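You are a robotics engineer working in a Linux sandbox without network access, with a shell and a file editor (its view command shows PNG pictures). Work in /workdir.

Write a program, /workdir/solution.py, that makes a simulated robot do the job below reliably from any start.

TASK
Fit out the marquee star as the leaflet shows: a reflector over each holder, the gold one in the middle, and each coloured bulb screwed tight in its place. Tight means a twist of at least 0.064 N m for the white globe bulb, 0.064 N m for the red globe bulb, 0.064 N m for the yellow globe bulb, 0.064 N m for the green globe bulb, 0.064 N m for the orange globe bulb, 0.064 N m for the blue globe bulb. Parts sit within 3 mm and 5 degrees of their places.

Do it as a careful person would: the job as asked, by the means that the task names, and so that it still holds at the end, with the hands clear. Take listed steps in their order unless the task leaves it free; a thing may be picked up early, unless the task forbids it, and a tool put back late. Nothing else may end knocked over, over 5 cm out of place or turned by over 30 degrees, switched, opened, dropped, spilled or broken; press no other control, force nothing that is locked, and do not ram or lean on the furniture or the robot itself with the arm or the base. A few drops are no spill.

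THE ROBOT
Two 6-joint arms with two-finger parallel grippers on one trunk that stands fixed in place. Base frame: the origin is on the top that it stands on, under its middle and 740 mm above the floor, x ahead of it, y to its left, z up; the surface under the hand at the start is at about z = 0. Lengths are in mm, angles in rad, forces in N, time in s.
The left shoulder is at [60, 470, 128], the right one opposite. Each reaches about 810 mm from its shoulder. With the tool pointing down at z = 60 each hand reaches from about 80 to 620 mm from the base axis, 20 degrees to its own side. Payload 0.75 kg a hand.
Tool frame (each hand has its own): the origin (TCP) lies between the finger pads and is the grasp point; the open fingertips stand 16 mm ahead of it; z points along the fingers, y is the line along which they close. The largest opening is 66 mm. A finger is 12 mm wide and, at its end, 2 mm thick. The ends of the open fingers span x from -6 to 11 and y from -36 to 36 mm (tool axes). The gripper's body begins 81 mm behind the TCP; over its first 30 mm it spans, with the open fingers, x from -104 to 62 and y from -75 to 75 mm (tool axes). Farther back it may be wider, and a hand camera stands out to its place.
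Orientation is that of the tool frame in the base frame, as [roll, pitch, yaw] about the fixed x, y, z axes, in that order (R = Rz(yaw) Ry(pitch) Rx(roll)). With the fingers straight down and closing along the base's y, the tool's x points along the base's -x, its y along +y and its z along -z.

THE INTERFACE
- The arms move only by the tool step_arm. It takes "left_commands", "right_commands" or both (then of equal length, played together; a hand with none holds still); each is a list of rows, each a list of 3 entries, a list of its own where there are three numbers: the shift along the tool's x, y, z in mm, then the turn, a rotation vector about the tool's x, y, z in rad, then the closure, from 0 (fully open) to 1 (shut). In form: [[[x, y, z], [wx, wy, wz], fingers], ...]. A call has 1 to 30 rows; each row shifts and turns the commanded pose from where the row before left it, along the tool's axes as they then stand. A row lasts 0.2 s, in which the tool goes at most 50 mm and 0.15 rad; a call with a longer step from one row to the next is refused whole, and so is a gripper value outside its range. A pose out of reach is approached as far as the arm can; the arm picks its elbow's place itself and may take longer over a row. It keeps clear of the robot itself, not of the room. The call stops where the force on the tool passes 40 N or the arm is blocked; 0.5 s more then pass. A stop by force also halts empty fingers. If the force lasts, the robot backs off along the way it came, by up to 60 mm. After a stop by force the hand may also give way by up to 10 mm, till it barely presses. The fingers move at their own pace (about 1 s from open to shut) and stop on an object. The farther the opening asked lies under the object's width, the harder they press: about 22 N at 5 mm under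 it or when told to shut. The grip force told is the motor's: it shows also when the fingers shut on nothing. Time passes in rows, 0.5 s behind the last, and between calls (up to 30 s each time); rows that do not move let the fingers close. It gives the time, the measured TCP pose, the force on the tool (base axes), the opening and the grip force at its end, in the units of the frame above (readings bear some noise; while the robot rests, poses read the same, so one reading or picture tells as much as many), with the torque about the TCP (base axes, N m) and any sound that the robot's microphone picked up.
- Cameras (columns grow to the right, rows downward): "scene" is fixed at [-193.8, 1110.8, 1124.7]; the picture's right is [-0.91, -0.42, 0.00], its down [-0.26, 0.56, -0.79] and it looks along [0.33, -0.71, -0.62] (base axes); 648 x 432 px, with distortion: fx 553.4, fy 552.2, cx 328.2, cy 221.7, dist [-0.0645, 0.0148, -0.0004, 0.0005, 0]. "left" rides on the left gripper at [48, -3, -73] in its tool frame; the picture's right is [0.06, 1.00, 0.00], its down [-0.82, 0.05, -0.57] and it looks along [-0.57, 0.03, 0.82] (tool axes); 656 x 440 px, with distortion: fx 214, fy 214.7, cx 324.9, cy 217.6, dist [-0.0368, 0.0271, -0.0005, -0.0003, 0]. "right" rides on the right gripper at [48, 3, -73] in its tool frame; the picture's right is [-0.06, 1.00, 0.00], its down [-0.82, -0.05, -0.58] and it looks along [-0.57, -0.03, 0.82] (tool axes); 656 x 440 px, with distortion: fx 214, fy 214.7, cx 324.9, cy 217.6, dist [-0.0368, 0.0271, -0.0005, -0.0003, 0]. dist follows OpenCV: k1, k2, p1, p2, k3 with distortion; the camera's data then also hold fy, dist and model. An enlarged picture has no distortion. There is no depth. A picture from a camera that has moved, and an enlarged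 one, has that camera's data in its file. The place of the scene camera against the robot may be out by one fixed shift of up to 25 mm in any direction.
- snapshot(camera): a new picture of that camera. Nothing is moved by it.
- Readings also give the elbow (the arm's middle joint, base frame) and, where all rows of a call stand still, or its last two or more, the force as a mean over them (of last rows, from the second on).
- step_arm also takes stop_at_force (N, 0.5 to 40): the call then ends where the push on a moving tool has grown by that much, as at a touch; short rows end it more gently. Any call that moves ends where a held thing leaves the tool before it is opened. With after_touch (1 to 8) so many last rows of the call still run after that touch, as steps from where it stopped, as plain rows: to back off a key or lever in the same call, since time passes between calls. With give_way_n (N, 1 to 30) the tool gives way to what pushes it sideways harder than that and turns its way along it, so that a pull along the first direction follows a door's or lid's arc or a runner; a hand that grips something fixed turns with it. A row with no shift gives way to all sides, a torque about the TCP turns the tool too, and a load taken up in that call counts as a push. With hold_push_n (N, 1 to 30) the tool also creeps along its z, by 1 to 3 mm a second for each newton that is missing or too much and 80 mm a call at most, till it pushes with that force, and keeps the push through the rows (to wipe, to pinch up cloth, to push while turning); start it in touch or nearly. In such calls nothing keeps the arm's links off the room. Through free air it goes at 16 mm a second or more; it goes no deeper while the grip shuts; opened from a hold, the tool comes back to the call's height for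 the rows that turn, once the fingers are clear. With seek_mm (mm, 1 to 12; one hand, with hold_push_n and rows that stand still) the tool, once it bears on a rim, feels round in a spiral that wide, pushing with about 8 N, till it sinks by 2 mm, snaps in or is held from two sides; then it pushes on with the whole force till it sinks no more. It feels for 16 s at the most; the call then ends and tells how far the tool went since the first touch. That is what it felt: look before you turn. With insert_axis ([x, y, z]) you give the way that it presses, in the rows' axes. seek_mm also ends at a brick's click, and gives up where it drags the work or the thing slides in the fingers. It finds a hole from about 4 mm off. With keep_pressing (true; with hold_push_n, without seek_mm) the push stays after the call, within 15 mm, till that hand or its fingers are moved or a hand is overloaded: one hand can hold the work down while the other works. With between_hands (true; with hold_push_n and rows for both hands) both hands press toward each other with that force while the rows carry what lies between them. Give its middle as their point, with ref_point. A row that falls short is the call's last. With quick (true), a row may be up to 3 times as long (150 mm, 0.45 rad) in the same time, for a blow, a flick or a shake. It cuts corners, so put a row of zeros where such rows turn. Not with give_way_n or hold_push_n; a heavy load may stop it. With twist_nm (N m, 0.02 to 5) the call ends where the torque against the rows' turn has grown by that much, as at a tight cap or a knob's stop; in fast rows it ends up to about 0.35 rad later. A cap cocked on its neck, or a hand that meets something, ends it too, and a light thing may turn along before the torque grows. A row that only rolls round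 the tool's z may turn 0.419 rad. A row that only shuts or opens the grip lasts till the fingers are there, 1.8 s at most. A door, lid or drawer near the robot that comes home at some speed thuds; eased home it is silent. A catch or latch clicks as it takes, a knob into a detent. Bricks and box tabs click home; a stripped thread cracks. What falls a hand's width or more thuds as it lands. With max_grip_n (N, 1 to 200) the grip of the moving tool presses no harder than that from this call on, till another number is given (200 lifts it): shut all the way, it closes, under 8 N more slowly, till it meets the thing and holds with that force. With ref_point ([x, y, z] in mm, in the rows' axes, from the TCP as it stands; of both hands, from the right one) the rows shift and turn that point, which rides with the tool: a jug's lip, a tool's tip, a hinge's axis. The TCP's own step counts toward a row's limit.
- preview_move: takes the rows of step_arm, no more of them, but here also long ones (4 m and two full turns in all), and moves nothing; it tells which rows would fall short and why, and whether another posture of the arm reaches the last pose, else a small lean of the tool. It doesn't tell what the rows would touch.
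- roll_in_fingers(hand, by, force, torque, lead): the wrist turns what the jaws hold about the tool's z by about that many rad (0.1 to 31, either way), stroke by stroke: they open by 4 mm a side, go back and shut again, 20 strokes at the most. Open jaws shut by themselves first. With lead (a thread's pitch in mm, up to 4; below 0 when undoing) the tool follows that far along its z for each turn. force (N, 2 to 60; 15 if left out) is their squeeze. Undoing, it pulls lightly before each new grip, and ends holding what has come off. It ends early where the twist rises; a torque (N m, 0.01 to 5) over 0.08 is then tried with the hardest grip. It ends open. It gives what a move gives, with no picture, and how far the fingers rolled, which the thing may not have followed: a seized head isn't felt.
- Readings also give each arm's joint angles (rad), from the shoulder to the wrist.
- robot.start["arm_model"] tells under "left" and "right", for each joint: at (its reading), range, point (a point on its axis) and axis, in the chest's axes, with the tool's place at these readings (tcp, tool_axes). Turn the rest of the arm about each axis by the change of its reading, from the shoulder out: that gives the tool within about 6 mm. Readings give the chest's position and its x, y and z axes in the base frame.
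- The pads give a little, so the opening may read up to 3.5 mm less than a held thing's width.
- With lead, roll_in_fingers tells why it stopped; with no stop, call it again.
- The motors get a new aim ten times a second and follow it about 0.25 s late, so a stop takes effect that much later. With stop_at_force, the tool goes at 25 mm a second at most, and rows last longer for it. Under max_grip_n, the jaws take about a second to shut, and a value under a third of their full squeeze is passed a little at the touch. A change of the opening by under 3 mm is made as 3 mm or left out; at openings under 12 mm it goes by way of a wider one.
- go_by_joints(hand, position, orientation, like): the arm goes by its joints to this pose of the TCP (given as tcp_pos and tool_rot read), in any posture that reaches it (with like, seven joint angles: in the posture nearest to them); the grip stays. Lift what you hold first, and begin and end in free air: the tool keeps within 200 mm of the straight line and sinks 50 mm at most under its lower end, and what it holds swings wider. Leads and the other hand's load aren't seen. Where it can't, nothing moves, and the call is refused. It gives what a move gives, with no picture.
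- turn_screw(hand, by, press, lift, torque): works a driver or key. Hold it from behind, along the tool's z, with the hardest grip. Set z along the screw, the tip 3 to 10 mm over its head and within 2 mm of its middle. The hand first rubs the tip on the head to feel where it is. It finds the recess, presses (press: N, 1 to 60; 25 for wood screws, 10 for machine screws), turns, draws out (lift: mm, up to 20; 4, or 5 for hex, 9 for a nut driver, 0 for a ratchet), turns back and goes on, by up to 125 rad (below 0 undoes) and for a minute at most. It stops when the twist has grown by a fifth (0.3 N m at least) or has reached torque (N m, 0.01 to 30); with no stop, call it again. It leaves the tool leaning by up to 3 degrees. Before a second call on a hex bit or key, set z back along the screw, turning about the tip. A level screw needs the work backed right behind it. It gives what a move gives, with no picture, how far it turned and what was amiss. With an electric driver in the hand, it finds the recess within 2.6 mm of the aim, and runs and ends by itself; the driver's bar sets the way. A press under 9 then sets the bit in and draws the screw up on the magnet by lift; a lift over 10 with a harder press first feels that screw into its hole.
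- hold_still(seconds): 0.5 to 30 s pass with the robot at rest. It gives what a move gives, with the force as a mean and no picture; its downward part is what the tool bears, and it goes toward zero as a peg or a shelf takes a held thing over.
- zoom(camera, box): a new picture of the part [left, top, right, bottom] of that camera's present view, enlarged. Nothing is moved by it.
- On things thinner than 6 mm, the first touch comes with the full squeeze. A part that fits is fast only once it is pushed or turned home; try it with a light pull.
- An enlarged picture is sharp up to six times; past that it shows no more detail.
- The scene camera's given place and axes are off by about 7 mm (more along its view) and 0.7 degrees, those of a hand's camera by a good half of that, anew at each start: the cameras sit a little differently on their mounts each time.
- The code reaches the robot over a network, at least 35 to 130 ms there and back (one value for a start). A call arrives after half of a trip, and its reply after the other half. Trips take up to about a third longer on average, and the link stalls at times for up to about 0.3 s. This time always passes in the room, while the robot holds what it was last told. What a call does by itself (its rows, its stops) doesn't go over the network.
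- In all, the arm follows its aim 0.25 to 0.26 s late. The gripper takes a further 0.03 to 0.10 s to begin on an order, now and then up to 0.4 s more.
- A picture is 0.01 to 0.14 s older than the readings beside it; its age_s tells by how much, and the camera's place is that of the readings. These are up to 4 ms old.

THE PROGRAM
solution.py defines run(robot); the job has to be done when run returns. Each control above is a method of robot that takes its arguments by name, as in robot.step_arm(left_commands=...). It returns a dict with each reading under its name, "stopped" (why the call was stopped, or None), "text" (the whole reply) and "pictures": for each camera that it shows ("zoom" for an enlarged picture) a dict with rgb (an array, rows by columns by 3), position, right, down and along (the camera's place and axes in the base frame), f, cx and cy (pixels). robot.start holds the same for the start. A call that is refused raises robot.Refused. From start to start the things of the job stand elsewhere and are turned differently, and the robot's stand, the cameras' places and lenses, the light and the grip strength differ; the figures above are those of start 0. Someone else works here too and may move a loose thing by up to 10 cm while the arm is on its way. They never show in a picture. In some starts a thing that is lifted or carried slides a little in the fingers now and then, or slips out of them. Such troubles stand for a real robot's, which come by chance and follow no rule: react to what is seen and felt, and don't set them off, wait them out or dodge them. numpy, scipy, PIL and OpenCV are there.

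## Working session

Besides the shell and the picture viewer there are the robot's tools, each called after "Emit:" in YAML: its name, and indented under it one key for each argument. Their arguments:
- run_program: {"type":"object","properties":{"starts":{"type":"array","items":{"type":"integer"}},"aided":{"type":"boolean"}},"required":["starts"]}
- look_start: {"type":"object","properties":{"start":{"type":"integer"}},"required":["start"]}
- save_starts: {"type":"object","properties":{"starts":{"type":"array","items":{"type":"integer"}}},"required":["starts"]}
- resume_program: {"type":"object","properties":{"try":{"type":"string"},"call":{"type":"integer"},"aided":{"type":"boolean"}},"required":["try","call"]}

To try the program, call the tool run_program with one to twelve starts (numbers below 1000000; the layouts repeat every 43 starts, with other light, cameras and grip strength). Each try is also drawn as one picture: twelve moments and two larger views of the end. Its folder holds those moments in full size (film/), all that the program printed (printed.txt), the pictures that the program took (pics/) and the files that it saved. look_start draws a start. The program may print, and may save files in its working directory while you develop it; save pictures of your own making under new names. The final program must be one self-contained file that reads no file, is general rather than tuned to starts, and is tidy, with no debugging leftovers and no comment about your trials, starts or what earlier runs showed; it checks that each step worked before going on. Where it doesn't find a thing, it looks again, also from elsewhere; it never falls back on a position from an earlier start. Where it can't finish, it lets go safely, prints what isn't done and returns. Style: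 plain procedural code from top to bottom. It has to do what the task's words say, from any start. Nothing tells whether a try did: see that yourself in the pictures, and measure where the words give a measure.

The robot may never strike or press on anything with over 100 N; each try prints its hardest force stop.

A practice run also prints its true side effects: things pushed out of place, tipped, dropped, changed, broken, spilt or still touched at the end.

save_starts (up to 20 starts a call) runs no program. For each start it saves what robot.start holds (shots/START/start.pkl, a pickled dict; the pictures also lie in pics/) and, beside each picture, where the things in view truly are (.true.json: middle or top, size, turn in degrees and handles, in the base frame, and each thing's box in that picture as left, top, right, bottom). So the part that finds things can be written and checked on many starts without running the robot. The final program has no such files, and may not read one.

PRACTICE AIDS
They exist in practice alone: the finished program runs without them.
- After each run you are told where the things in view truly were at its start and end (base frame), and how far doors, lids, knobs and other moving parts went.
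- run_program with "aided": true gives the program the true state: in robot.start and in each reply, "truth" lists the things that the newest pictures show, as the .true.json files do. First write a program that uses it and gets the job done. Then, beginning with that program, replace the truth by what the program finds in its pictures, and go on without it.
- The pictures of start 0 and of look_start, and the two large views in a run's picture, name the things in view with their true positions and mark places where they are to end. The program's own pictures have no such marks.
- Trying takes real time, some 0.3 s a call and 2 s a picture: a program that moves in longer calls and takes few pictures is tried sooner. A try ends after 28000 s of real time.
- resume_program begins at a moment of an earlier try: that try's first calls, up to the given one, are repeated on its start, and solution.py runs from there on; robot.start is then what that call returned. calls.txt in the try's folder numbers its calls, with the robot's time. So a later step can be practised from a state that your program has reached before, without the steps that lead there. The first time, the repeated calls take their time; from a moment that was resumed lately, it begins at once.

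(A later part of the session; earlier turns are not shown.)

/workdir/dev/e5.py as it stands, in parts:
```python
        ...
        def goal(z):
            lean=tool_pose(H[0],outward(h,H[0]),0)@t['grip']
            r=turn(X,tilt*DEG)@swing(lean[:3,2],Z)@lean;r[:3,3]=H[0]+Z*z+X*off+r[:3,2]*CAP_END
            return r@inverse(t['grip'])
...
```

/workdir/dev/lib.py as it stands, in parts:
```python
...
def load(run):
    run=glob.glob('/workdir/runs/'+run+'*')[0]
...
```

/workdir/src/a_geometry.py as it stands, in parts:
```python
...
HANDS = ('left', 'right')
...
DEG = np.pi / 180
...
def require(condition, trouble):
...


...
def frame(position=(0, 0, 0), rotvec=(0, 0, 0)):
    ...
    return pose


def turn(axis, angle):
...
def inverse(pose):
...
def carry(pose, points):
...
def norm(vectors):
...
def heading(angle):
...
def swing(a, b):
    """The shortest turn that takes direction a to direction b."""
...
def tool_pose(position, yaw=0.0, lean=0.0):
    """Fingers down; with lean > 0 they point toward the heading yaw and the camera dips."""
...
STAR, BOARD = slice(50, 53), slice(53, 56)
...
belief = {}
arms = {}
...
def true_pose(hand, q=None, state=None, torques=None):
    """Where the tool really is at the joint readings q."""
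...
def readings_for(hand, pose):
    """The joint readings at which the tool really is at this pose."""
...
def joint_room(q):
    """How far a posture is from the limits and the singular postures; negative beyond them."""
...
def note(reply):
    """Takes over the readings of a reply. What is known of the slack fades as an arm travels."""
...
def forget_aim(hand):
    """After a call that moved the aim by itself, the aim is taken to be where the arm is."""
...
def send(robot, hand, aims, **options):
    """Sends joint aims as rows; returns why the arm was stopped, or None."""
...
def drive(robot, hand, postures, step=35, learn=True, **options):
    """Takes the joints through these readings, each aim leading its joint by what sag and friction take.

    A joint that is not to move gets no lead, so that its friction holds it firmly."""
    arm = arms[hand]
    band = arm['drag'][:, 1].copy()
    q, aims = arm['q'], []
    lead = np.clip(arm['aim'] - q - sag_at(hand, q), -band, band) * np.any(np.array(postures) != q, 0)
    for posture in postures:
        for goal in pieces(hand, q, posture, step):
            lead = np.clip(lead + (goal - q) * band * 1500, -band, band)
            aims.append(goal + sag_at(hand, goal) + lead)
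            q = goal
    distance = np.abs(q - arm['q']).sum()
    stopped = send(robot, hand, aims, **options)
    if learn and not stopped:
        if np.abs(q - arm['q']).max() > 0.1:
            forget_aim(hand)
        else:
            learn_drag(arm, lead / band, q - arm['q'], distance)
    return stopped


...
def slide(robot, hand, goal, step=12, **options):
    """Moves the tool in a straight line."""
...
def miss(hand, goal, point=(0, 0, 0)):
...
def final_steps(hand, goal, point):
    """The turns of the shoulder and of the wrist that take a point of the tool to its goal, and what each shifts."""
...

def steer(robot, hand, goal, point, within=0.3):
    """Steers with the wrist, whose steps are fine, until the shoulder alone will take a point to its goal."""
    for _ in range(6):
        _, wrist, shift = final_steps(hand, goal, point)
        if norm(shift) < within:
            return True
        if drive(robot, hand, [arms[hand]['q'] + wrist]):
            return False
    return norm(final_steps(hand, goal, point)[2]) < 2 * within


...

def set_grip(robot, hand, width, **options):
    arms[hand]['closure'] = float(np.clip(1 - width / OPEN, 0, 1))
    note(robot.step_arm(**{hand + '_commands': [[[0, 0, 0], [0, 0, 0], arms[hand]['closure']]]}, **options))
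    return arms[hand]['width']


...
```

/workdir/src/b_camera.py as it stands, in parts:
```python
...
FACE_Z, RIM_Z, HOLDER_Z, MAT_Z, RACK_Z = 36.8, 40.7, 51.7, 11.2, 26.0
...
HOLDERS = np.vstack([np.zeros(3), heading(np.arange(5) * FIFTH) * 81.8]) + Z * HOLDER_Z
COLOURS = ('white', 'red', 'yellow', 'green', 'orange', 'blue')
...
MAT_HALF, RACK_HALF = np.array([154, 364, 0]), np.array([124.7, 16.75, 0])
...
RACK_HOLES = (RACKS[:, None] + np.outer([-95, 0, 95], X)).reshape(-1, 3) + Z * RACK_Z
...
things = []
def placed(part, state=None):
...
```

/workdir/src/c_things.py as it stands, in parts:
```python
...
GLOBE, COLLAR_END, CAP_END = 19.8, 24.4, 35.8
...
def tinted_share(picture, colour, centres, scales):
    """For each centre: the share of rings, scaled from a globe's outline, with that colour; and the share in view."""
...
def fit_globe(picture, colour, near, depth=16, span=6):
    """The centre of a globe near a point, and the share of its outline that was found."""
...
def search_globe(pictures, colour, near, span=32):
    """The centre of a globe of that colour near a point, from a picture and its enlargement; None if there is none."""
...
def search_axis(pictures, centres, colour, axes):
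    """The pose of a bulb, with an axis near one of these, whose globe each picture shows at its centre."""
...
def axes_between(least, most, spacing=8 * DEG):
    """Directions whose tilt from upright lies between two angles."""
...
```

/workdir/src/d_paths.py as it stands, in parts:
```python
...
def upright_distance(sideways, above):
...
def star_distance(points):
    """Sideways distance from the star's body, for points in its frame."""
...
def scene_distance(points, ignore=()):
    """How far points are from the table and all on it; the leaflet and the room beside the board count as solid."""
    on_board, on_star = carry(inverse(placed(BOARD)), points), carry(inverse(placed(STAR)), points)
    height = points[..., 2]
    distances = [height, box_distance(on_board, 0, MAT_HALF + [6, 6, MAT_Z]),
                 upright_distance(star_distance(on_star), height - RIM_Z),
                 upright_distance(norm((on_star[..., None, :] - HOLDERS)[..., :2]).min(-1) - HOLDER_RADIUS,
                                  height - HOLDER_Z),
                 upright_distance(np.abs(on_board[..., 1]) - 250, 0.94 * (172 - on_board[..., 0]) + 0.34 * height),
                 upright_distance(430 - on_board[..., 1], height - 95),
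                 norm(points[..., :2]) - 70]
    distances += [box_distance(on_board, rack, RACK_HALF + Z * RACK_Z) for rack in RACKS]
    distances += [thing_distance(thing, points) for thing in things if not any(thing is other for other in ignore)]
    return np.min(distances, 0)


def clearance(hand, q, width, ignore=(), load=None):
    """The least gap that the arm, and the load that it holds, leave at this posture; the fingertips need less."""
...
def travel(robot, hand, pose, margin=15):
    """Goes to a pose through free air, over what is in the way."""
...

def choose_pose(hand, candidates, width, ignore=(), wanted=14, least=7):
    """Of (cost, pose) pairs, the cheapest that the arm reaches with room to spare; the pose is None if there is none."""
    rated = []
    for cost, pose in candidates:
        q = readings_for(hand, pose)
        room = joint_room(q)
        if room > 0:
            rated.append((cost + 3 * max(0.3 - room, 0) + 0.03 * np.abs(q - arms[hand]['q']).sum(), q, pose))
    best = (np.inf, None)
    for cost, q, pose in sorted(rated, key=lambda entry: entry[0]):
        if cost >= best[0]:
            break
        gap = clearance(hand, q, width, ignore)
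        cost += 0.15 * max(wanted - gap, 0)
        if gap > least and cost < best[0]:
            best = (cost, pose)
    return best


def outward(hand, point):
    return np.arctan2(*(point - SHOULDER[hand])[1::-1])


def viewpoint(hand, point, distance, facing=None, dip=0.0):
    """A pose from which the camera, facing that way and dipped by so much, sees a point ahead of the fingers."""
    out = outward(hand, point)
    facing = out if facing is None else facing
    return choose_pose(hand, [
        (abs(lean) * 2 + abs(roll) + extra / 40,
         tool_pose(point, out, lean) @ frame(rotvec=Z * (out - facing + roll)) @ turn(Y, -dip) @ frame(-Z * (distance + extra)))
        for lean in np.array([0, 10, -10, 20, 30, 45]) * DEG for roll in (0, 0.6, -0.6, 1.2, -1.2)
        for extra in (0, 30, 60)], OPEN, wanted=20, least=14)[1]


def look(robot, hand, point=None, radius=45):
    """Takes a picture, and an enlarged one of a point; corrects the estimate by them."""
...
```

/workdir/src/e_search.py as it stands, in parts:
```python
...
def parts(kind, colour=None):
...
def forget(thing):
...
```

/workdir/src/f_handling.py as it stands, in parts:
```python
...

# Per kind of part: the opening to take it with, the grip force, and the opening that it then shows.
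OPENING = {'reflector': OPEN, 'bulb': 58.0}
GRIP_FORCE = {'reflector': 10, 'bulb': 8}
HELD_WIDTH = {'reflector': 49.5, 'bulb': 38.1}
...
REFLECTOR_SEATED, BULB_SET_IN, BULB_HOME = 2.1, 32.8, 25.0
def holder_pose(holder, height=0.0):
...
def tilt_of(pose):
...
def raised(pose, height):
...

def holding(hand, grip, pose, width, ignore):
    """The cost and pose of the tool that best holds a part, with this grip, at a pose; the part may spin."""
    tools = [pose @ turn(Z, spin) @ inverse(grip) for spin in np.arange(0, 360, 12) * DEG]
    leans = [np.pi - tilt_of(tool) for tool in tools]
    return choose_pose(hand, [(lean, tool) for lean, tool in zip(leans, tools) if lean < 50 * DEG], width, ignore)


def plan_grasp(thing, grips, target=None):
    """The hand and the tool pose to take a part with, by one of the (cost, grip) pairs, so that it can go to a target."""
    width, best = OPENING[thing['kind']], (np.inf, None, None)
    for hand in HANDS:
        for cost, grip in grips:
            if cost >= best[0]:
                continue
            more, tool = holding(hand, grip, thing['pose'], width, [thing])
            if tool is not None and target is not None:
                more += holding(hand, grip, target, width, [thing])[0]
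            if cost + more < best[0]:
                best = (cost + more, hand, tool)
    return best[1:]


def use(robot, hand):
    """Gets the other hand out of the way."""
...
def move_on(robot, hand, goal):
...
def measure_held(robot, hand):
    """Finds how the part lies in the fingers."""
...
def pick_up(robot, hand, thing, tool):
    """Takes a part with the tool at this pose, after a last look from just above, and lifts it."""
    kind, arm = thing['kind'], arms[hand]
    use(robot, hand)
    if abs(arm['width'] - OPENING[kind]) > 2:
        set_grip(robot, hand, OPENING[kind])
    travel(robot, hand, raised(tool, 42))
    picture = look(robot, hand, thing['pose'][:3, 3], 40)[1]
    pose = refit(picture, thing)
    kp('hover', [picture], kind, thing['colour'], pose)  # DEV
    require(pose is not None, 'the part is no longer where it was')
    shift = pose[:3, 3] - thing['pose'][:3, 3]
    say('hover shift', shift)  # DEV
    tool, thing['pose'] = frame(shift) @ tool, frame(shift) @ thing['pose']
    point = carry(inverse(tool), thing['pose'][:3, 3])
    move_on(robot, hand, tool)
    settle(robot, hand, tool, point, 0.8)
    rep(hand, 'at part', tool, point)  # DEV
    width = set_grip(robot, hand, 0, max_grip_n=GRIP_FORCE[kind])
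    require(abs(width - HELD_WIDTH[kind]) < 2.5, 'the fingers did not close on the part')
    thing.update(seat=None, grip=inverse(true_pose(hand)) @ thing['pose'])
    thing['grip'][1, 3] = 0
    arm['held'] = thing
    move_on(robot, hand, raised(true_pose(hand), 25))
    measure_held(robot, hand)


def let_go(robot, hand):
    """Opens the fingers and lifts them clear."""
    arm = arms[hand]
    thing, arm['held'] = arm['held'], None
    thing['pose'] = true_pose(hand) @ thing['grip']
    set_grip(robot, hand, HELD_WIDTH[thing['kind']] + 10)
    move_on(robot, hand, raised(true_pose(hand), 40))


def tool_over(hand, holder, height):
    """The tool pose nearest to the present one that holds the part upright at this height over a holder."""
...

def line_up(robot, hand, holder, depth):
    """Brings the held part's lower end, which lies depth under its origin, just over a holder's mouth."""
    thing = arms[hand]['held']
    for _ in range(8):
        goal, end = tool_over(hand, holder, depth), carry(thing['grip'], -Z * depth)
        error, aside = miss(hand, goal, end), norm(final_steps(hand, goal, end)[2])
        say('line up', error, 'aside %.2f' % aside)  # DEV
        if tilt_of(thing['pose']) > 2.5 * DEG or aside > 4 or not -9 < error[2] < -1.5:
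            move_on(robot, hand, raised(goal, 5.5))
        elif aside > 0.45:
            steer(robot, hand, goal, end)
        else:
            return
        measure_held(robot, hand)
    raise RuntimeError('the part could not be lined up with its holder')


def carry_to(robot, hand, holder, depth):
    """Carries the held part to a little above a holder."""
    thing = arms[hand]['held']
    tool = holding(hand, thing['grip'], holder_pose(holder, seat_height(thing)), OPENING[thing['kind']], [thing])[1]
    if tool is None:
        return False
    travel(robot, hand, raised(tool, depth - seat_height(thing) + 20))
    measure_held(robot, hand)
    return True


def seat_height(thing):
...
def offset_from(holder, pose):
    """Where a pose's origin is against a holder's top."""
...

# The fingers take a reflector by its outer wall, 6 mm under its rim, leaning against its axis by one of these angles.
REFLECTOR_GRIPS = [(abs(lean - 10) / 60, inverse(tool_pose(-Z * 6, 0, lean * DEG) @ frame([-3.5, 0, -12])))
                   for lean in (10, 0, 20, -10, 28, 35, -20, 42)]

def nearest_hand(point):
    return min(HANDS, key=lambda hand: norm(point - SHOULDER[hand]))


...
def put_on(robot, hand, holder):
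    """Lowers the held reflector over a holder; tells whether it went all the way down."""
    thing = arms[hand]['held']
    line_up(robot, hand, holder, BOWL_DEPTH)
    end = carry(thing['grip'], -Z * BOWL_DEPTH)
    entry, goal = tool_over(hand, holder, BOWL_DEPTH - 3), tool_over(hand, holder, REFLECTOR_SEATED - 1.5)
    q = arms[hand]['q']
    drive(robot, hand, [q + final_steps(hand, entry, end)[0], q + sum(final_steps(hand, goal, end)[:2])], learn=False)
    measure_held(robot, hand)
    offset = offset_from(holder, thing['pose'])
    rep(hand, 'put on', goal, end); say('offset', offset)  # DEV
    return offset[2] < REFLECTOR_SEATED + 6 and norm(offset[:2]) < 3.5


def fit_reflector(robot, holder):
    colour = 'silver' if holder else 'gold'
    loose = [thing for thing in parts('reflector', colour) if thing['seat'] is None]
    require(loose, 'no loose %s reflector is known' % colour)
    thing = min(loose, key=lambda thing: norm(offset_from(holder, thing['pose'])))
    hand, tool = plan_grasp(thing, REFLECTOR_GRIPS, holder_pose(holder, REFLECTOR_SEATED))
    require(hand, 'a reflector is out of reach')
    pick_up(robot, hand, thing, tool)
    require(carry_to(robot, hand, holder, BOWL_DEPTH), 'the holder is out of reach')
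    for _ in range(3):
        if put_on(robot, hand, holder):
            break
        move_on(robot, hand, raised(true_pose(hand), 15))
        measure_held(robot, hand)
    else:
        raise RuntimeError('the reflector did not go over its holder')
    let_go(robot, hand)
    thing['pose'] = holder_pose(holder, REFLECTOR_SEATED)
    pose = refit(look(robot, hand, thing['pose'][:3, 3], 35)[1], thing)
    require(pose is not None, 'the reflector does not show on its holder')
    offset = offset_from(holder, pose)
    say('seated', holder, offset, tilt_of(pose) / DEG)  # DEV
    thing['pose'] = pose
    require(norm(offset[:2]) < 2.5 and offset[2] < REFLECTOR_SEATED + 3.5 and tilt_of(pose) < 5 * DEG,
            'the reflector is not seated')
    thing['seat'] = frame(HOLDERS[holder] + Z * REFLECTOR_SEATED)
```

```bash
cd /workdir && python3 - <<'E'
s=open('src/a_geometry.py').read()
s=s.replace('''by what sag and friction take.

    A joint that is not to move gets no lead, so that its friction holds it firmly."""''','''by what sag and friction take."""''')
s=s.replace(" * np.any(np.array(postures) != q, 0)\n","\n")
a=s.index("def steer(");b=s.index("def set_grip")
s=s[:a]+'''def steer(robot, hand, goal, point, within):
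    """Nudges the wrist until the shoulder alone will take a point to its goal; the joints give in small jerks."""
    for _ in range(10):
        _, wrist, shift = final_steps(hand, goal, point)
        if norm(shift) < within:
            return True
        wrist[np.abs(wrist) < 0.4 * np.abs(wrist).max()] = 0
        if send(robot, hand, [arms[hand]['aim'] + wrist * 0.8]):
            break
    return False


def sink(robot, hand, goal, point):
    """Turns the shoulder alone, so that a point of the tool comes to the height of its goal."""
    return send(robot, hand, [arms[hand]['aim'] + final_steps(hand, goal, point)[0]])


def settle(robot, hand, goal, point, within):
    """Corrects the place of a point that rides with the tool; tells whether it is there."""
    for _ in range(4):
        error = miss(hand, goal, point)
        if norm(error[:2]) > 5 or error[2] > 2.5:
            slide(robot, hand, goal)
        elif error[2] < -2.5:
            sink(robot, hand, goal, point)
        elif steer(robot, hand, frame(-Z * error[2]) @ goal, point, within) and abs(miss(hand, goal, point)[2]) < 3.5:
            return True
    return False


'''+s[b:]
open('src/a_geometry.py','w').write(s)
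E
cat >> dev/lib.py <<'E'
def say(*a): pass
def kp(*a): pass
def rep(*a): pass
def from_cp(path):
    b,a,t,extra=pickle.load(open(glob.glob('/workdir/runs/'+path+'.pkl')[0],'rb'));belief.update(b);arms.update(a);things[:]=t
E
cat > t28.py <<'E'
exec(open('dev/lib.py').read())
from_cp('017_start5/cp_surveyed')
t=things[4]
for holder in range(6):
  for h in HANDS:
    o=[]
    for (c,g),lean in zip(REFLECTOR_GRIPS,(10, 0, 20, -10, 28, 35, -20, 42)):
        c2,tool=holding(h,g,holder_pose(holder,2),66,[t]);o.append('%d: %.2f q2 %.2f gap %.0f|'%(lean,c2,readings_for(h,tool)[2],clearance(h,readings_for(h,tool),66)) if tool is not None else '%d: -|'%lean)
    print(holder,h,*o)
for t in things[:6]:
    o=[];h='left'
    for (c,g),lean in zip(REFLECTOR_GRIPS,(10, 0, 20, -10, 28, 35, -20, 42)):
        c2,tool=holding(h,g,t['pose'],66,[t]);o.append('%d: %.2f q2 %.2f gap %.0f|'%(lean,c2,readings_for(h,tool)[2],clearance(h,readings_for(h,tool),66,[t])) if tool is not None else '%d: -|'%lean)
    print(t['pose'][:2,3],*o)
E
python3 t28.py
```

```text
0 left 10: 1.31 q2 0.65 gap 8| 0: -| 20: 1.44 q2 0.97 gap 7| -10: 1.16 q2 0.68 gap 9| 28: -| 35: -| -20: 1.36 q2 0.80 gap 8| 42: -|
0 right 10: 1.13 q2 1.19 gap 8| 0: 0.83 q2 0.96 gap 9| 20: 1.41 q2 1.39 gap 7| -10: 1.01 q2 0.72 gap 9| 28: -| 35: -| -20: 1.31 q2 0.86 gap 8| 42: -|
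1 left 10: -| 0: -| 20: 1.79 q2 0.59 gap 7| -10: -| 28: -| 35: -| -20: 1.66 q2 0.61 gap 8| 42: -|
1 right 10: 1.14 q2 0.86 gap 8| 0: 1.28 q2 0.58 gap 9| 20: 1.42 q2 1.12 gap 7| -10: 1.05 q2 0.74 gap 9| 28: -| 35: -| -20: 1.33 q2 0.76 gap 8| 42: -|
2 left 10: 1.15 q2 1.06 gap 8| 0: 0.84 q2 0.79 gap 9| 20: 1.43 q2 1.28 gap 7| -10: 1.04 q2 0.73 gap 9| 28: -| 35: -| -20: 1.33 q2 0.79 gap 8| 42: -|
2 right 10: 1.42 q2 0.61 gap 8| 0: -| 20: 1.43 q2 0.93 gap 7| -10: 1.23 q2 0.65 gap 9| 28: -| 35: -| -20: 1.35 q2 0.74 gap 8| 42: -|
3 left 10: 1.15 q2 1.19 gap 8| 0: 0.84 q2 0.95 gap 9| 20: 1.43 q2 1.39 gap 7| -10: 1.02 q2 0.73 gap 9| 28: -| 35: -| -20: 1.32 q2 0.82 gap 8| 42: -|
3 right 10: 1.14 q2 1.14 gap 8| 0: 0.84 q2 0.90 gap 9| 20: 1.42 q2 1.35 gap 7| -10: 1.02 q2 0.72 gap 9| 28: -| 35: -| -20: 1.32 q2 0.89 gap 8| 42: -|
4 left 10: 1.87 q2 0.47 gap 8| 0: -| 20: 1.45 q2 0.85 gap 7| -10: 1.63 q2 0.52 gap 9| 28: -| 35: -| -20: 1.37 q2 0.73 gap 8| 42: -|
4 right 10: 1.12 q2 1.57 gap 8| 0: 0.81 q2 1.40 gap 9| 20: 1.40 q2 1.74 gap 7| -10: 0.97 q2 1.21 gap 9| 28: -| 35: -| -20: 1.27 q2 1.02 gap 8| 42: -|
5 left 10: -| 0: -| 20: -| -10: -| 28: -| 35: -| -20: -| 42: -|
5 right 10: 1.12 q2 1.42 gap 8| 0: 0.81 q2 1.23 gap 9| 20: 1.40 q2 1.61 gap 7| -10: 0.98 q2 1.03 gap 9| 28: -| 35: -| -20: 1.28 q2 0.79 gap 8| 42: -|
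[276.34 273.18] 10: 0.69 q2 2.06 gap 11| 0: 0.41 q2 2.06 gap 12| 20: 0.97 q2 2.11 gap 11| -10: 0.54 q2 2.02 gap 12| 28: 1.19 q2 2.11 gap 10| 35: 1.40 q2 1.86 gap 10| -20: 0.83 q2 1.99 gap 11| 42: 1.57 q2 1.73 gap 9|
[213.57 268.07] 10: 0.40 q2 2.31 gap 13| 0: 0.10 q2 2.18 gap 14| 20: 0.73 q2 2.40 gap 12| -10: 0.24 q2 2.07 gap 14| 28: 0.97 q2 2.43 gap 12| 35: 1.20 q2 1.99 gap 11| -20: 0.52 q2 1.96 gap 13| 42: 1.35 q2 1.94 gap 11|
[370.96 274.39] 10: 0.32 q2 1.87 gap 13| 0: 0.07 q2 1.75 gap 14| 20: 0.63 q2 1.98 gap 13| -10: 0.25 q2 1.61 gap 14| 28: 0.90 q2 1.43 gap 12| 35: 1.07 q2 1.42 gap 12| -20: 0.50 q2 1.52 gap 14| 42: 1.22 q2 1.35 gap 12|
[372.   169.87] 10: 0.42 q2 1.67 gap 13| 0: 0.11 q2 1.50 gap 14| 20: 0.74 q2 1.81 gap 12| -10: 0.21 q2 1.32 gap 14| 28: 0.99 q2 1.15 gap 12| 35: 1.17 q2 1.04 gap 11| -20: 0.47 q2 1.13 gap 13| 42: 1.33 q2 0.93 gap 11|
[467.85 169.79] 10: 0.60 q2 0.93 gap 12| 0: 0.31 q2 1.11 gap 13| 20: 0.90 q2 1.48 gap 11| -10: 0.38 q2 0.88 gap 13| 28: 1.15 q2 1.55 gap 11| 35: 1.32 q2 1.63 gap 10| -20: 0.75 q2 0.76 gap 12| 42: 1.48 q2 1.70 gap 10|
[543.38 309.95] 10: -| 0: -| 20: -| -10: -| 28: 1.36 q2 0.62 gap 9| 35: 0.52 q2 0.82 gap 12| -20: -| 42: 0.28 q2 0.99 gap 14|
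```

```bash
cd /workdir && python3 - <<'E'
s=open('src/d_paths.py').read()
s=s.replace("""                 upright_distance(star_distance(on_star), height - RIM_Z),
""","""                 upright_distance(beside_star, height - FACE_Z),
                 upright_distance(np.abs(beside_star + 2.5) - 2.5, height - RIM_Z),
""")
s=s.replace("    height = points[..., 2]\n    distances","    height, beside_star = points[..., 2], star_distance(on_star)\n    distances")
a=s.index("def choose_pose");b=s.index("def outward")
s=s[:a]+'''def choose_pose(hand, candidates, width, ignore=(), least=8, room=0.05):
    """Of (cost, pose) pairs, the cheapest that leaves the least gap and joint room; the pose is None if there is none."""
    rated = []
    for cost, pose in candidates:
        q = readings_for(hand, pose)
        if joint_room(q) > room:
            rated.append((cost + 3 * max(0.4 - joint_room(q), 0) + 0.03 * np.abs(q - arms[hand]['q']).sum(), q, pose))
    best = (np.inf, None)
    for cost, q, pose in sorted(rated, key=lambda entry: entry[0]):
        if cost >= best[0]:
            break
        gap = clearance(hand, q, width, ignore)
        cost += 0.12 * max(max(least, 8) + 6 - gap, 0)
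        if gap > least and cost < best[0]:
            best = (cost, pose)
    return best


'''+s[b:]
s=s.replace("OPEN, wanted=20, least=14)[1]","OPEN, least=14)[1]")
open('src/d_paths.py','w').write(s)

s=open('src/f_handling.py').read()
s=s.replace("def holding(hand, grip, pose, width, ignore):","def holding(hand, grip, pose, width, ignore, **margins):")
s=s.replace("    return choose_pose(hand, [(lean, tool) for lean, tool in zip(leans, tools) if lean < 50 * DEG], width, ignore)",
"    candidates = [(lean / 2, tool) for lean, tool in zip(leans, tools) if lean < 50 * DEG]\n    return choose_pose(hand, candidates, width, ignore, **margins)")
s=s.replace("    width, best = OPENING[thing['kind']], (np.inf, None, None)","    kind, best = thing['kind'], (np.inf, None, None)")
s=s.replace("holding(hand, grip, thing['pose'], width, [thing])","holding(hand, grip, thing['pose'], OPENING[kind], [thing], least=6.5)")
s=s.replace("more += holding(hand, grip, target, width, [thing])[0]","more += holding(hand, grip, target, RELEASE[kind], [thing])[0]")
s=s.replace("# Per kind of part: the opening to take it with, the grip force, and the opening that it then shows.","# Per kind of part: the openings to take it and to let it go with, the grip force, and the opening that it then shows.")
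s=s.replace("GRIP_FORCE =","RELEASE = {'reflector': 59.0, 'bulb': 52.0}\nGRIP_FORCE =")
s=s.replace("HELD_WIDTH[thing['kind']] + 10)","RELEASE[thing['kind']])")
s=s.replace("seat_height(thing)), OPENING[thing['kind']], [thing])[1]","seat_height(thing)), RELEASE[thing['kind']], [thing],\n                   least=4, room=-0.05)[1]")
a=s.index("# The fingers take a reflector");b=s.index("def nearest_hand")
s=s[:a]+'''def reflector_grip(lean):
    """The fingers take a reflector by its outer wall, their tips 10 mm under its rim."""
    pad = np.array([3.5 + 3 * np.sin(lean), 0, 12])
    depth = 10.5 - 5 * np.cos(lean) - (5.5 - 3 * abs(np.sin(lean))) * abs(np.sin(lean))
    return inverse(tool_pose(-Z * depth, 0, lean) @ frame(-pad))


REFLECTOR_GRIPS = [(abs(lean - 10) / 100, reflector_grip(lean * DEG)) for lean in (10, 0, 20, -10, 28, 35, -20, 42, -30)]


'''+s[b:]
a=s.index("def line_up");b=s.index("def carry_to")
s=s[:a]+'''def line_up(robot, hand, holder, depth):
    """Brings the held part's lower end, which lies depth under its origin, just over a holder's mouth."""
    thing = arms[hand]['held']
    for _ in range(8):
        goal, end = tool_over(hand, holder, depth), carry(thing['grip'], -Z * depth)
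        error, aside = miss(hand, goal, end), norm(final_steps(hand, goal, end)[2])
        say('line up', error, 'aside %.2f' % aside)  # DEV
        if tilt_of(thing['pose']) > 2.5 * DEG or aside > 5 or not -12 < error[2] < -1:
            move_on(robot, hand, raised(goal, 8))
        elif aside > 0.95:
            steer(robot, hand, goal, end, 0.75)
        else:
            return
        measure_held(robot, hand)
    raise RuntimeError('the part could not be lined up with its holder')


'''+s[b:]
s=s.replace("""    q = arms[hand]['q']
    drive(robot, hand, [q + final_steps(hand, entry, end)[0], q + sum(final_steps(hand, goal, end)[:2])], learn=False)
""","""    aim = arms[hand]['aim']
    send(robot, hand, [aim + final_steps(hand, entry, end)[0], aim + sum(final_steps(hand, goal, end)[:2])])
""")
s=s.replace("settle(robot, hand, tool, point, 0.8)","settle(robot, hand, tool, point, 1.3)")
open('src/f_handling.py','w').write(s)
E
sed -i 's/(10, 0, 20, -10, 28, 35, -20, 42)/(10, 0, 20, -10, 28, 35, -20, 42, -30)/; s/holder_pose(holder,2),66/holder_pose(holder,2),59/; s/readings_for(h,tool),66))/readings_for(h,tool),59))/' t28.py; python3 t28.py
```

```text
0 left 10: 0.74 q2 0.64 gap 13| 0: -| 20: 0.35 q2 0.96 gap 13| -10: 0.66 q2 0.67 gap 14| 28: 0.42 q2 1.15 gap 13| 35: 0.52 q2 1.21 gap 13| -20: 0.34 q2 0.88 gap 14| 42: 0.60 q2 1.22 gap 13| -30: 0.42 q2 0.96 gap 14|
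0 right 10: 0.24 q2 1.19 gap 13| 0: 0.15 q2 0.96 gap 13| 20: 0.32 q2 1.38 gap 13| -10: 0.19 q2 0.81 gap 14| 28: 0.42 q2 1.50 gap 13| 35: 0.50 q2 1.55 gap 13| -20: 0.29 q2 0.86 gap 14| 42: 0.58 q2 1.56 gap 13| -30: 0.38 q2 0.96 gap 14|
1 left 10: -| 0: -| 20: 1.30 q2 0.54 gap 12| -10: -| 28: 0.57 q2 0.81 gap 13| 35: 0.51 q2 0.99 gap 13| -20: 1.19 q2 0.59 gap 12| 42: 0.60 q2 1.04 gap 13| -30: 0.53 q2 0.81 gap 14|
1 right 10: 0.27 q2 0.81 gap 13| 0: 0.92 q2 0.57 gap 13| 20: 0.36 q2 1.03 gap 13| -10: 0.24 q2 0.80 gap 14| 28: 0.44 q2 1.17 gap 13| 35: 0.51 q2 1.27 gap 13| -20: 0.32 q2 0.98 gap 14| 42: 0.58 q2 1.37 gap 13| -30: 0.40 q2 0.99 gap 14|
2 left 10: 0.26 q2 1.02 gap 13| 0: 0.21 q2 0.79 gap 13| 20: 0.35 q2 1.25 gap 13| -10: 0.24 q2 1.03 gap 14| 28: 0.43 q2 1.40 gap 13| 35: 0.52 q2 1.36 gap 13| -20: 0.33 q2 1.19 gap 14| 42: 0.60 q2 1.44 gap 13| -30: 0.42 q2 1.33 gap 14|
2 right 10: 1.18 q2 0.59 gap 11| 0: -| 20: 0.68 q2 0.91 gap 11| -10: 1.16 q2 0.64 gap 10| 28: 0.68 q2 0.76 gap 13| 35: 0.61 q2 0.85 gap 13| -20: 0.76 q2 0.83 gap 10| 42: 0.65 q2 0.92 gap 13| -30: 0.65 q2 0.82 gap 13|
3 left 10: 0.29 q2 1.10 gap 13| 0: 0.19 q2 0.96 gap 13| 20: 0.38 q2 1.28 gap 13| -10: 0.21 q2 0.80 gap 14| 28: 0.46 q2 1.38 gap 13| 35: 0.53 q2 1.47 gap 13| -20: 0.31 q2 1.13 gap 14| 42: 0.60 q2 1.41 gap 13| -30: 0.39 q2 1.20 gap 14|
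3 right 10: 0.24 q2 1.14 gap 13| 0: 0.16 q2 0.90 gap 13| 20: 0.33 q2 1.34 gap 13| -10: 0.43 q2 1.15 gap 13| 28: 0.42 q2 1.47 gap 13| 35: 0.58 q2 1.53 gap 13| -20: 0.37 q2 1.33 gap 14| 42: 0.89 q2 1.62 gap 13| -30: 0.43 q2 1.48 gap 14|
4 left 10: 1.52 q2 0.46 gap 12| 0: -| 20: 0.36 q2 0.83 gap 13| -10: 1.15 q2 0.51 gap 14| 28: 0.43 q2 1.04 gap 13| 35: 0.52 q2 1.15 gap 13| -20: 0.45 q2 0.79 gap 14| 42: 0.60 q2 1.18 gap 13| -30: 0.45 q2 1.01 gap 14|
4 right 10: 0.27 q2 1.49 gap 13| 0: 0.17 q2 1.41 gap 13| 20: 0.36 q2 1.62 gap 13| -10: 0.19 q2 1.32 gap 14| 28: 0.44 q2 1.69 gap 13| 35: 0.51 q2 1.75 gap 13| -20: 0.28 q2 1.50 gap 14| 42: 0.58 q2 1.69 gap 13| -30: 0.37 q2 1.53 gap 14|
5 left 10: -| 0: -| 20: -| -10: -| 28: 1.83 q2 0.46 gap 10| 35: 1.15 q2 0.73 gap 10| -20: -| 42: 1.23 q2 0.85 gap 9| -30: 1.63 q2 0.59 gap 10|
5 right 10: 0.23 q2 1.41 gap 13| 0: 0.14 q2 1.23 gap 13| 20: 0.32 q2 1.59 gap 13| -10: 0.16 q2 1.04 gap 14| 28: 0.42 q2 1.63 gap 13| 35: 0.50 q2 1.72 gap 13| -20: 0.27 q2 0.87 gap 14| 42: 0.58 q2 1.69 gap 13| -30: 0.41 q2 1.68 gap 14|
[276.34 273.18] 10: 0.36 q2 2.06 gap 13| 0: 0.28 q2 2.06 gap 13| 20: 0.45 q2 2.10 gap 13| -10: 0.23 q2 2.02 gap 13| 28: 0.54 q2 2.11 gap 13| 35: 0.64 q2 1.86 gap 12| -20: 0.33 q2 1.93 gap 13| 42: 0.73 q2 2.19 gap 12| -30: 0.43 q2 1.87 gap 13|
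[213.57 268.07] 10: 0.14 q2 2.31 gap 14| 0: 0.06 q2 2.18 gap 14| 20: 0.31 q2 2.36 gap 14| -10: 0.13 q2 2.06 gap 15| 28: 0.41 q2 2.23 gap 14| 35: 0.47 q2 1.99 gap 14| -20: 0.21 q2 1.95 gap 15| 42: 0.55 q2 2.03 gap 14| -30: 0.30 q2 1.86 gap 15|
[370.96 274.39] 10: 0.13 q2 1.90 gap 14| 0: 0.06 q2 1.75 gap 14| 20: 0.26 q2 1.95 gap 14| -10: 0.14 q2 1.60 gap 15| 28: 0.35 q2 2.02 gap 14| 35: 0.43 q2 1.89 gap 14| -20: 0.23 q2 1.45 gap 15| 42: 0.50 q2 1.91 gap 14| -30: 0.33 q2 1.30 gap 15|
[372.   169.87] 10: 0.16 q2 1.66 gap 14| 0: 0.07 q2 1.50 gap 14| 20: 0.30 q2 1.73 gap 14| -10: 0.13 q2 1.32 gap 16| 28: 0.38 q2 1.80 gap 14| 35: 0.47 q2 1.86 gap 14| -20: 0.23 q2 1.13 gap 15| 42: 0.53 q2 1.91 gap 14| -30: 0.33 q2 0.96 gap 15|
[467.85 169.79] 10: 0.28 q2 1.30 gap 13| 0: 0.19 q2 1.11 gap 13| 20: 0.38 q2 1.47 gap 13| -10: 0.16 q2 0.88 gap 14| 28: 0.51 q2 1.54 gap 13| 35: 0.59 q2 1.54 gap 13| -20: 0.32 q2 0.96 gap 14| 42: 0.66 q2 1.59 gap 13| -30: 0.43 q2 1.49 gap 14|
[543.38 309.95] 10: -| 0: -| 20: -| -10: -| 28: 1.38 q2 0.59 gap 10| 35: 0.55 q2 0.80 gap 12| -20: -| 42: 0.15 q2 0.97 gap 14| -30: 0.88 q2 0.71 gap 12|
```

```bash
cd /workdir && cat > src/g_bulbs.py <<'E'


# ---------------------------------------------------------------- the bulbs

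def bulb_grip(angle, side):
    """The fingers take a bulb by its globe, its cap that far from their direction and that far round from the camera."""
    return frame([1.5, 0, 3]) @ swing(Z, -heading(side * DEG) * np.sin(angle * DEG) - Z * np.cos(angle * DEG))


# With the first grips the camera sees the cap go into a holder; the others only serve to lay a bulb down better.
FITTING_GRIPS = [(abs(angle - 32) / 40 + abs(side) / 50, bulb_grip(angle, side))
                 for side in (0, 25, -25) for angle in (32, 38, 26, 44)]
TURNING_GRIPS = [(abs(angle - 75) / 100 + abs(side) / 150, bulb_grip(angle, side))
                 for side in (0, 28, -28, 180, 152, -152) for angle in (75, 60, 90, 105, 45, 120, 135)]
LYING_TILT = 64 * DEG
TIGHT = 0.13
# Places of the board's frame at which a part may be laid down.
RESTING_PLACES = [(x, y, MAT_Z if abs(y) < MAT_HALF[1] else 0) for y in (-267, -440, -480, 200, 280, -160)
                  for x in (0, -60, 60, -110, 110)]


def view_globe(robot, hand, bulb, distance, facing=None, dip=0.0):
    """An enlarged picture of a bulb; takes over where its globe is."""
    place = bulb['pose'][:3, 3]
    pose = viewpoint(hand, place, distance, facing, dip)
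    require(pose is not None, 'a bulb is out of sight')
    travel(robot, hand, pose)
    pictures = look(robot, hand, place, 55)
    centre = search_globe(pictures, bulb['colour'], place)
    kp('globe', pictures, bulb['colour'], place, centre)  # DEV
    if centre is None:
        forget(bulb)
    require(centre is not None, 'the bulb is no longer where it was')
    bulb['pose'] = frame(centre - place) @ bulb['pose']
    return pictures[1], centre


def examine_bulb(robot, bulb):
    """Finds how a bulb stands or lies, from above and from beside it."""
    hand = nearest_hand(bulb['pose'][:3, 3])
    use(robot, hand)
    above, centre = view_globe(robot, hand, bulb, 70)
    if norm(carry(placed(BOARD), RACK_HOLES + Z * COLLAR_END) - centre).min() < 7:
        bulb['pose'] = frame(centre)
        return
    axes = axes_between(48 * DEG, 140 * DEG)
    bulb['pose'] = search_axis([above], [centre], bulb['colour'], axes)[0]
    out = outward(hand, centre)
    across = (np.arctan2(*bulb['pose'][1::-1, 2]) - out) % np.pi - np.pi / 2
    beside, second = view_globe(robot, hand, bulb, 55, out + across, 20 * DEG)
    bulb['pose'], counts = search_axis([above, beside], [centre, second], bulb['colour'], axes)
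    say('lies', bulb['pose'][:3, 3], 'tilt %.0f way %.0f' % (tilt_of(bulb['pose']) / DEG, np.arctan2(*bulb['pose'][1::-1, 2]) / DEG), counts.ravel())  # DEV


def free_places(thing):
    """Points of the board or the table with nothing near, the nearest first."""
    places = carry(placed(BOARD), RESTING_PLACES)
    places = places[scene_distance(places + Z * 34, [thing]) > 32]
    return places[np.argsort(norm(places - thing['pose'][:3, 3]))]


def plan_turning(hand, bulb):
    """The tool pose that lays the held bulb down best for a grip that fits it."""
    best = (np.inf, None)
    for number, place in enumerate(free_places(bulb)):
        for way in np.arange(0, 360, 15) * DEG:
            spot = frame(place + Z * GLOBE, Z * way)
            cost = number / 10 + min(3, *(cost + holding(hand, grip, spot @ turn(Y, LYING_TILT), OPENING['bulb'], [bulb], least=10)[0]
                                           for cost, grip in FITTING_GRIPS[:2]))
            for more_tilt in np.array([3, 20, 40]) * DEG:
                if cost + 3 * more_tilt < best[0]:
                    more, tool = holding(hand, bulb['grip'], spot @ turn(Y, LYING_TILT + more_tilt), RELEASE['bulb'], [bulb])
                    best = min(best, (cost + 3 * more_tilt + more, tool), key=lambda entry: entry[0])
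        if best[0] < 1.6 + number / 5:
            break
    say('turning cost %.2f' % best[0], number)  # DEV
    return best[1]


def put_down(robot, hand, tool):
    """Sets the held part down with the tool at this pose."""
    require(tool is not None, 'there is no room to lay a part down')
    thing = arms[hand]['held']
    travel(robot, hand, raised(tool, 25))
    look(robot, hand)
    move_on(robot, hand, raised(tool, 5))
    sink(robot, hand, raised(tool, -3), thing['grip'][:3, 3])
    rep(hand, 'put down', tool, thing['grip'][:3, 3])  # DEV
    let_go(robot, hand)


def set_in(robot, hand, holder):
    """Lowers the held bulb's cap into a holder; tells whether it is in."""
    bulb = arms[hand]['held']
    line_up(robot, hand, holder, CAP_END)
    for _ in range(3):
        sink(robot, hand, tool_over(hand, holder, BULB_SET_IN - 2.5), carry(bulb['grip'], -Z * CAP_END))
        measure_held(robot, hand)
        globe, tip = offset_from(holder, bulb['pose']), offset_from(holder, bulb['pose'] @ frame(-Z * CAP_END))
        say('set in: globe', globe, 'tip', tip)  # DEV
        if norm(tip[:2]) > 2.5 or tilt_of(bulb['pose']) > 9 * DEG:
            return False
        if globe[2] < BULB_SET_IN + 1.3:
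            return True
    return False


def insert_bulb(robot, bulb, holder):
    """Takes a bulb to its holder and leaves it standing there, laying it down first if its grip does not serve."""
    target = holder_pose(holder, BULB_SET_IN)
    for _ in range(4):
        examine_bulb(robot, bulb)
        hand, tool = plan_grasp(bulb, FITTING_GRIPS, target)[1:]
        if hand is None:
            hand, tool = plan_grasp(bulb, TURNING_GRIPS)[1:]
        require(hand, 'the bulb is out of reach')
        say('planned', hand, (inverse(tool) @ bulb['pose'])[:3, 2] / DEG, 'lean %.0f' % (180 - tilt_of(tool) / DEG))  # DEV
        pick_up(robot, hand, bulb, tool)
        cap = -bulb['grip'][:3, 2]
        if cap[0] > 0.3 and cap[2] > 0.6 and carry_to(robot, hand, holder, CAP_END):
            break
        put_down(robot, hand, plan_turning(hand, bulb))
    else:
        raise RuntimeError('the bulb could not be taken by a grip that fits it')
    for _ in range(4):
        if set_in(robot, hand, holder):
            break
        move_on(robot, hand, raised(true_pose(hand), 12))
        measure_held(robot, hand)
    else:
        raise RuntimeError('the cap did not go into its holder')
    let_go(robot, hand)
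    bulb['seat'] = frame(HOLDERS[holder] + Z * BULB_SET_IN)


def roll(robot, hand, angle, step=0.4, **options):
    """Turns the tool about its own axis; returns why it was stopped, or None."""
    arm = arms[hand]
    count = int(abs(angle) / step) + 1
    rows = [[[0, 0, 0], [0, 0, angle / count], arm['closure']]] * count
    stopped = note(robot.step_arm(**{hand + '_commands': rows}, **options))['stopped']
    arm['aim'] = arm['aim'] + np.eye(6)[5] * angle
    if stopped:
        forget_aim(hand)
    return stopped


def screwing_pose(hand, centre, wrist):
    """The tool upright round a globe, with its last joint at this angle."""
    pose = tool_pose(centre + Z * 2, outward(hand, centre))
    return pose @ turn(Z, wrist - readings_for(hand, pose)[5])


def globe_on(robot, hand, bulb, holder):
    """Where the bulb's globe is against the holder's top."""
    near = carry(placed(STAR), bulb['seat'][:3, 3])
    picture = look(robot, hand, near, 32)[1]
    centre, share = fit_globe(picture, bulb['colour'], carry(placed(STAR), bulb['seat'][:3, 3]), 8, 5)
    offset = offset_from(holder, frame(centre))
    kp('on', [picture], bulb['colour'], centre); say('globe on', offset, '%.2f' % share)  # DEV
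    standing = share > 0.5 and tinted_share(picture, bulb['colour'], centre[None], (0.35, 0.8))[0] > 0.4
    if not standing or norm(offset[:2]) > 4.5 or offset[2] > CAP_END:
        bulb['seat'] = None
        raise RuntimeError('the bulb does not stand in its holder')
    bulb['seat'] = frame(HOLDERS[holder] + Z * offset[2])
    return offset


def screw_in(robot, bulb, holder):
    """Screws a bulb home stroke by stroke, until the twist has risen and the globe is all the way down."""
    centre = holder_pose(holder, BULB_SET_IN)[:3, 3]
    hand = max(HANDS, key=lambda hand: readings_for(hand, screwing_pose(hand, centre, 0))[2])
    arm = arms[hand]
    use(robot, hand)
    set_grip(robot, hand, RELEASE['bulb'])
    back = swing(-Z, heading(outward(hand, centre)) * 0.15 - Z)
    travel(robot, hand, frame(centre + Z * 40) @ back @ frame(-centre) @ screwing_pose(hand, centre, -2.5))
    height = globe_on(robot, hand, bulb, holder)[2]
    move_on(robot, hand, screwing_pose(hand, holder_pose(holder, height + 2)[:3, 3], -2.5))
    for _ in range(10):
        height = globe_on(robot, hand, bulb, holder)[2]
        goal = screwing_pose(hand, holder_pose(holder, height)[:3, 3], arm['q'][5])
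        ok = settle(robot, hand, goal, Z * 2, 0.8)
        rep(hand, 'settled %s' % ok, goal, Z * 2)  # DEV
        width = set_grip(robot, hand, 0, max_grip_n=10)
        require(abs(width - HELD_WIDTH['bulb']) < 2.5, 'the fingers did not close on the bulb')
        sink(robot, hand, raised(true_pose(hand), -2.5), Z * 2)
        start = arm['q'][5]
        stopped = roll(robot, hand, 2.5 - start, twist_nm=TIGHT)
        rep(hand, 'stroke %.2f' % (arm['q'][5] - start))  # DEV
        if stopped:
            start = arm['q'][5]
            stopped = roll(robot, hand, 0.3, 0.04, twist_nm=TIGHT)
            rep(hand, 'again %.2f' % (arm['q'][5] - start))  # DEV
        set_grip(robot, hand, RELEASE['bulb'])
        if stopped and globe_on(robot, hand, bulb, holder)[2] < BULB_HOME + 2:
            bulb['tight'] = True
            break
        roll(robot, hand, -2.5 - arm['q'][5])
    centre = true_pose(hand)[:3, 3]
    move_on(robot, hand, frame(centre + Z * 40) @ back @ frame(-centre) @ true_pose(hand))
    require(bulb.get('tight'), 'the bulb did not get tight')


def fit_bulb(robot, holder):
    require(parts('bulb', COLOURS[holder]), 'the bulb is not known')
    bulb = parts('bulb', COLOURS[holder])[0]
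    if bulb['seat'] is None:
        insert_bulb(robot, bulb, holder)
    screw_in(robot, bulb, holder)
E
python3 - <<'E'
s=open('src/f_handling.py').read()
s=s.replace('"""The hand and the tool pose to take a part with, by one of the (cost, grip) pairs, so that it can go to a target."""','"""The cost, hand and tool pose of taking a part by one of the (cost, grip) pairs, so that it can go to a target."""')
s=s.replace("    return best[1:]\n","    return best\n")
s=s.replace("""    thing = min(loose, key=lambda thing: norm(offset_from(holder, thing['pose'])))
    hand, tool = plan_grasp(thing, REFLECTOR_GRIPS, holder_pose(holder, REFLECTOR_SEATED))
""","""    target = holder_pose(holder, REFLECTOR_SEATED)
    in_the_way = [thing for thing in loose if thing['pose'][2, 3] > RIM_Z]
    thing, (_, hand, tool) = min(((thing, plan_grasp(thing, REFLECTOR_GRIPS, target)) for thing in in_the_way or loose),
                                 key=lambda entry: entry[1][0])
""")
open('src/f_handling.py','w').write(s)
E
cat > t29.py <<'E'
exec(open('dev/lib.py').read())
import time
from_cp('017_start5/cp_surveyed')
for t in parts('reflector'): forget(t)
for h in HANDS: print(h,['%.2f'%readings_for(h,screwing_pose(h,holder_pose(k,33)[:3,3],0))[2] for k in range(6)])
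b=parts('bulb','white')[0];h='right'
for place in free_places(b)[:14]:
    o=''
    for way in np.arange(0,360,15)*DEG:
        spot=frame(place+Z*GLOBE,Z*way)
        c=min(cost+holding(h,g,spot@turn(Y,LYING_TILT),58,[b],least=10)[0] for cost,g in FITTING_GRIPS[:2])
        c2=holding(h,bulb_grip(90,0),spot@turn(Y,LYING_TILT),52,[b])[0]
        o+=' %s/%s'%tuple('%2d'%(x*10) if x<9 else ' -' for x in(c,c2))
    print(place.round(),o)
for a,s in((90,0),(75,0),(120,0),(90,180),(55,20)):
    b['grip']=bulb_grip(a,s);t0=time.time();T=plan_turning(h,b);p=T@b['grip'];print(a,s,p[:3,3],tilt_of(p)/DEG,time.time()-t0)
E
python3 t29.py
```

```text
left ['0.01', '0.01', '0.76', '0.92', '0.01', '0.01']
right ['0.93', '0.46', '-0.00', '0.87', '1.37', '1.21']
[ 436. -484.    0.]   6/16  6/15  6/11  6/ 7  7/ 7  7/ 7  7/ 7  7/ 7  7/ 7  8/ 7 13/13 17/ -  -/ - 16/ - 11/14  6/ 9  6/ 7  6/ 7  6/ 7  6/ 7  6/ 7  6/ 7  6/11  6/15
[ 486. -483.    0.]   7/15  7/13  6/10  6/ 7  6/ 7  7/ 7  7/ 7  7/ 7  8/ 7  8/ 7 11/12 15/18  -/ - 14/ - 10/13  6/ 8  6/ 7  6/ 7  6/ 7  6/ 7  6/ 7  6/ 7  6/10  7/13
[ 376. -484.    0.]   5/ -  6/16  6/12  7/ 7  7/ 7  7/ 7  7/ 7  7/ 7  7/ 7  9/ 9 14/14 18/ -  -/ - 17/ - 11/15  6/10  6/ 7  6/ 7  6/ 7  6/ 7  6/ 7  6/ 8  6/13  5/16
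[ 436. -524.    0.]   6/16  6/13  6/ 9  6/ 7  6/ 7  7/ 7  7/ 7  7/ 7  6/ 7  9/ 9 15/15 18/ - 17/ - 14/17  9/12  6/ 7  6/ 7  6/ 7  6/ 7  6/ 7  6/ 7  6/ 9  6/13  6/16
[ 486. -523.    0.]   7/14  7/12  6/ 8  6/ 7  6/ 7  7/ 7  7/ 7  8/ 7  6/ 7  8/ 8 13/14 16/ - 17/ - 13/17  8/11  6/ 7  6/ 7  6/ 7  6/ 7  6/ 7  6/ 7  6/ 7  7/11  7/14
[ 376. -524.    0.]   6/ -  6/14  6/10  6/ 7  6/ 7  7/ 7  7/ 7  7/ 7  6/ 7 13/11 18/16  -/ -  -/ - 14/17  9/12  6/ 8  6/ 7  6/ 7  6/ 7  6/ 7  6/ 7  6/10  6/15  6/ -
[ 435. -311.   11.]   -/ -  -/ -  -/ -  -/14  7/ 8  7/ 7  -/ 7  -/ 7  -/ 7  -/ 9  -/ -  -/ -  -/ -  -/ -  -/ -  -/20  8/12  6/ 7  6/ -  6/ -  7/ -  -/ -  -/ -  -/ -
[ 316. -525.    0.]   5/17  5/13  6/ 9  6/ 7  7/ 7  7/ 7  7/ 7  7/ 7  8/ 8 11/13 16/17  -/ - 18/ - 13/ -  9/13  6/ 9  6/ 7  6/ 7  6/ 7  6/ 7  6/ 7  6/11  5/15  5/ -
[ 375. -311.   11.]   -/ -  -/ -  -/ -  -/16  7/10  7/ 7  7/ 7  7/ 7  7/ 7  -/ 9  -/ -  -/ -  -/ -  -/ -  -/ -  -/ - 10/14  6/ 8  6/ 7  6/ 7  7/ 7  -/ 9  -/ -  -/ -
[ 315. -312.   11.]   -/ -  -/ -  -/ -  -/18  -/12  -/ 7  -/ 7  7/ 7  7/ 7  -/ 9  -/ -  -/ -  -/ -  -/ -  -/ -  -/ - 12/ -  8/ -  7/ -  6/ 7  7/ 7  -/ 9  -/ -  -/ -
[ 266. -525.    0.]   8/16 11/15  7/13  7/11  6/ 9  7/ 7  8/ 7 11/ 7 13/10 18/14 20/ -  -/ - 17/ - 15/ - 13/13 10/ 9  7/ 7  6/ 7  6/ 8  6/10  6/12  6/14  5/15  5/17
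[ 265. -312.   11.]   -/ -  -/ -  -/ -  -/18  7/13  5/ 9 11/ 7  -/ 7  -/ 7  -/ 7  -/ -  -/ -  -/ -  -/ -  -/ -  -/ - 13/ -  9/14  7/13  7/ -  6/ - 10/ -  -/ -  -/ -
[ 434. -204.   11.]   -/ -  -/ -  -/ -  -/ -  -/ -  -/ -  -/ -  -/ - 11/ 7 11/ 7 10/ -  -/ -  -/ -  -/ -  -/ -  -/ -  -/ -  -/ -  -/ -  -/ -  7/ 7 10/ 7  -/ 7  -/ 7
[ 314. -205.   11.]   -/ -  -/ - 10/ -  -/17  -/14  -/ -  -/ -  -/ -  -/ -  -/ -  -/ -  -/ -  -/ -  -/11  -/19  -/ -  -/ -  -/ -  -/ -  -/ -  -/ -  -/ -  -/ -  -/ -
90 0 [ 436.03 -483.8    19.8 ] 67.00000000004866 0.8701467514038086
75 0 [ 436.03 -483.8    19.8 ] 67.00000000004866 0.9910941123962402
120 0 [ 436.03 -483.8    19.8 ] 84.00000000001204 5.400275468826294
90 180 [ 436.03 -483.8    19.8 ] 67.00000000004866 0.7787668704986572
55 20 [ 436.03 -483.8    19.8 ] 67.00000000004866 0.7962961196899414
```

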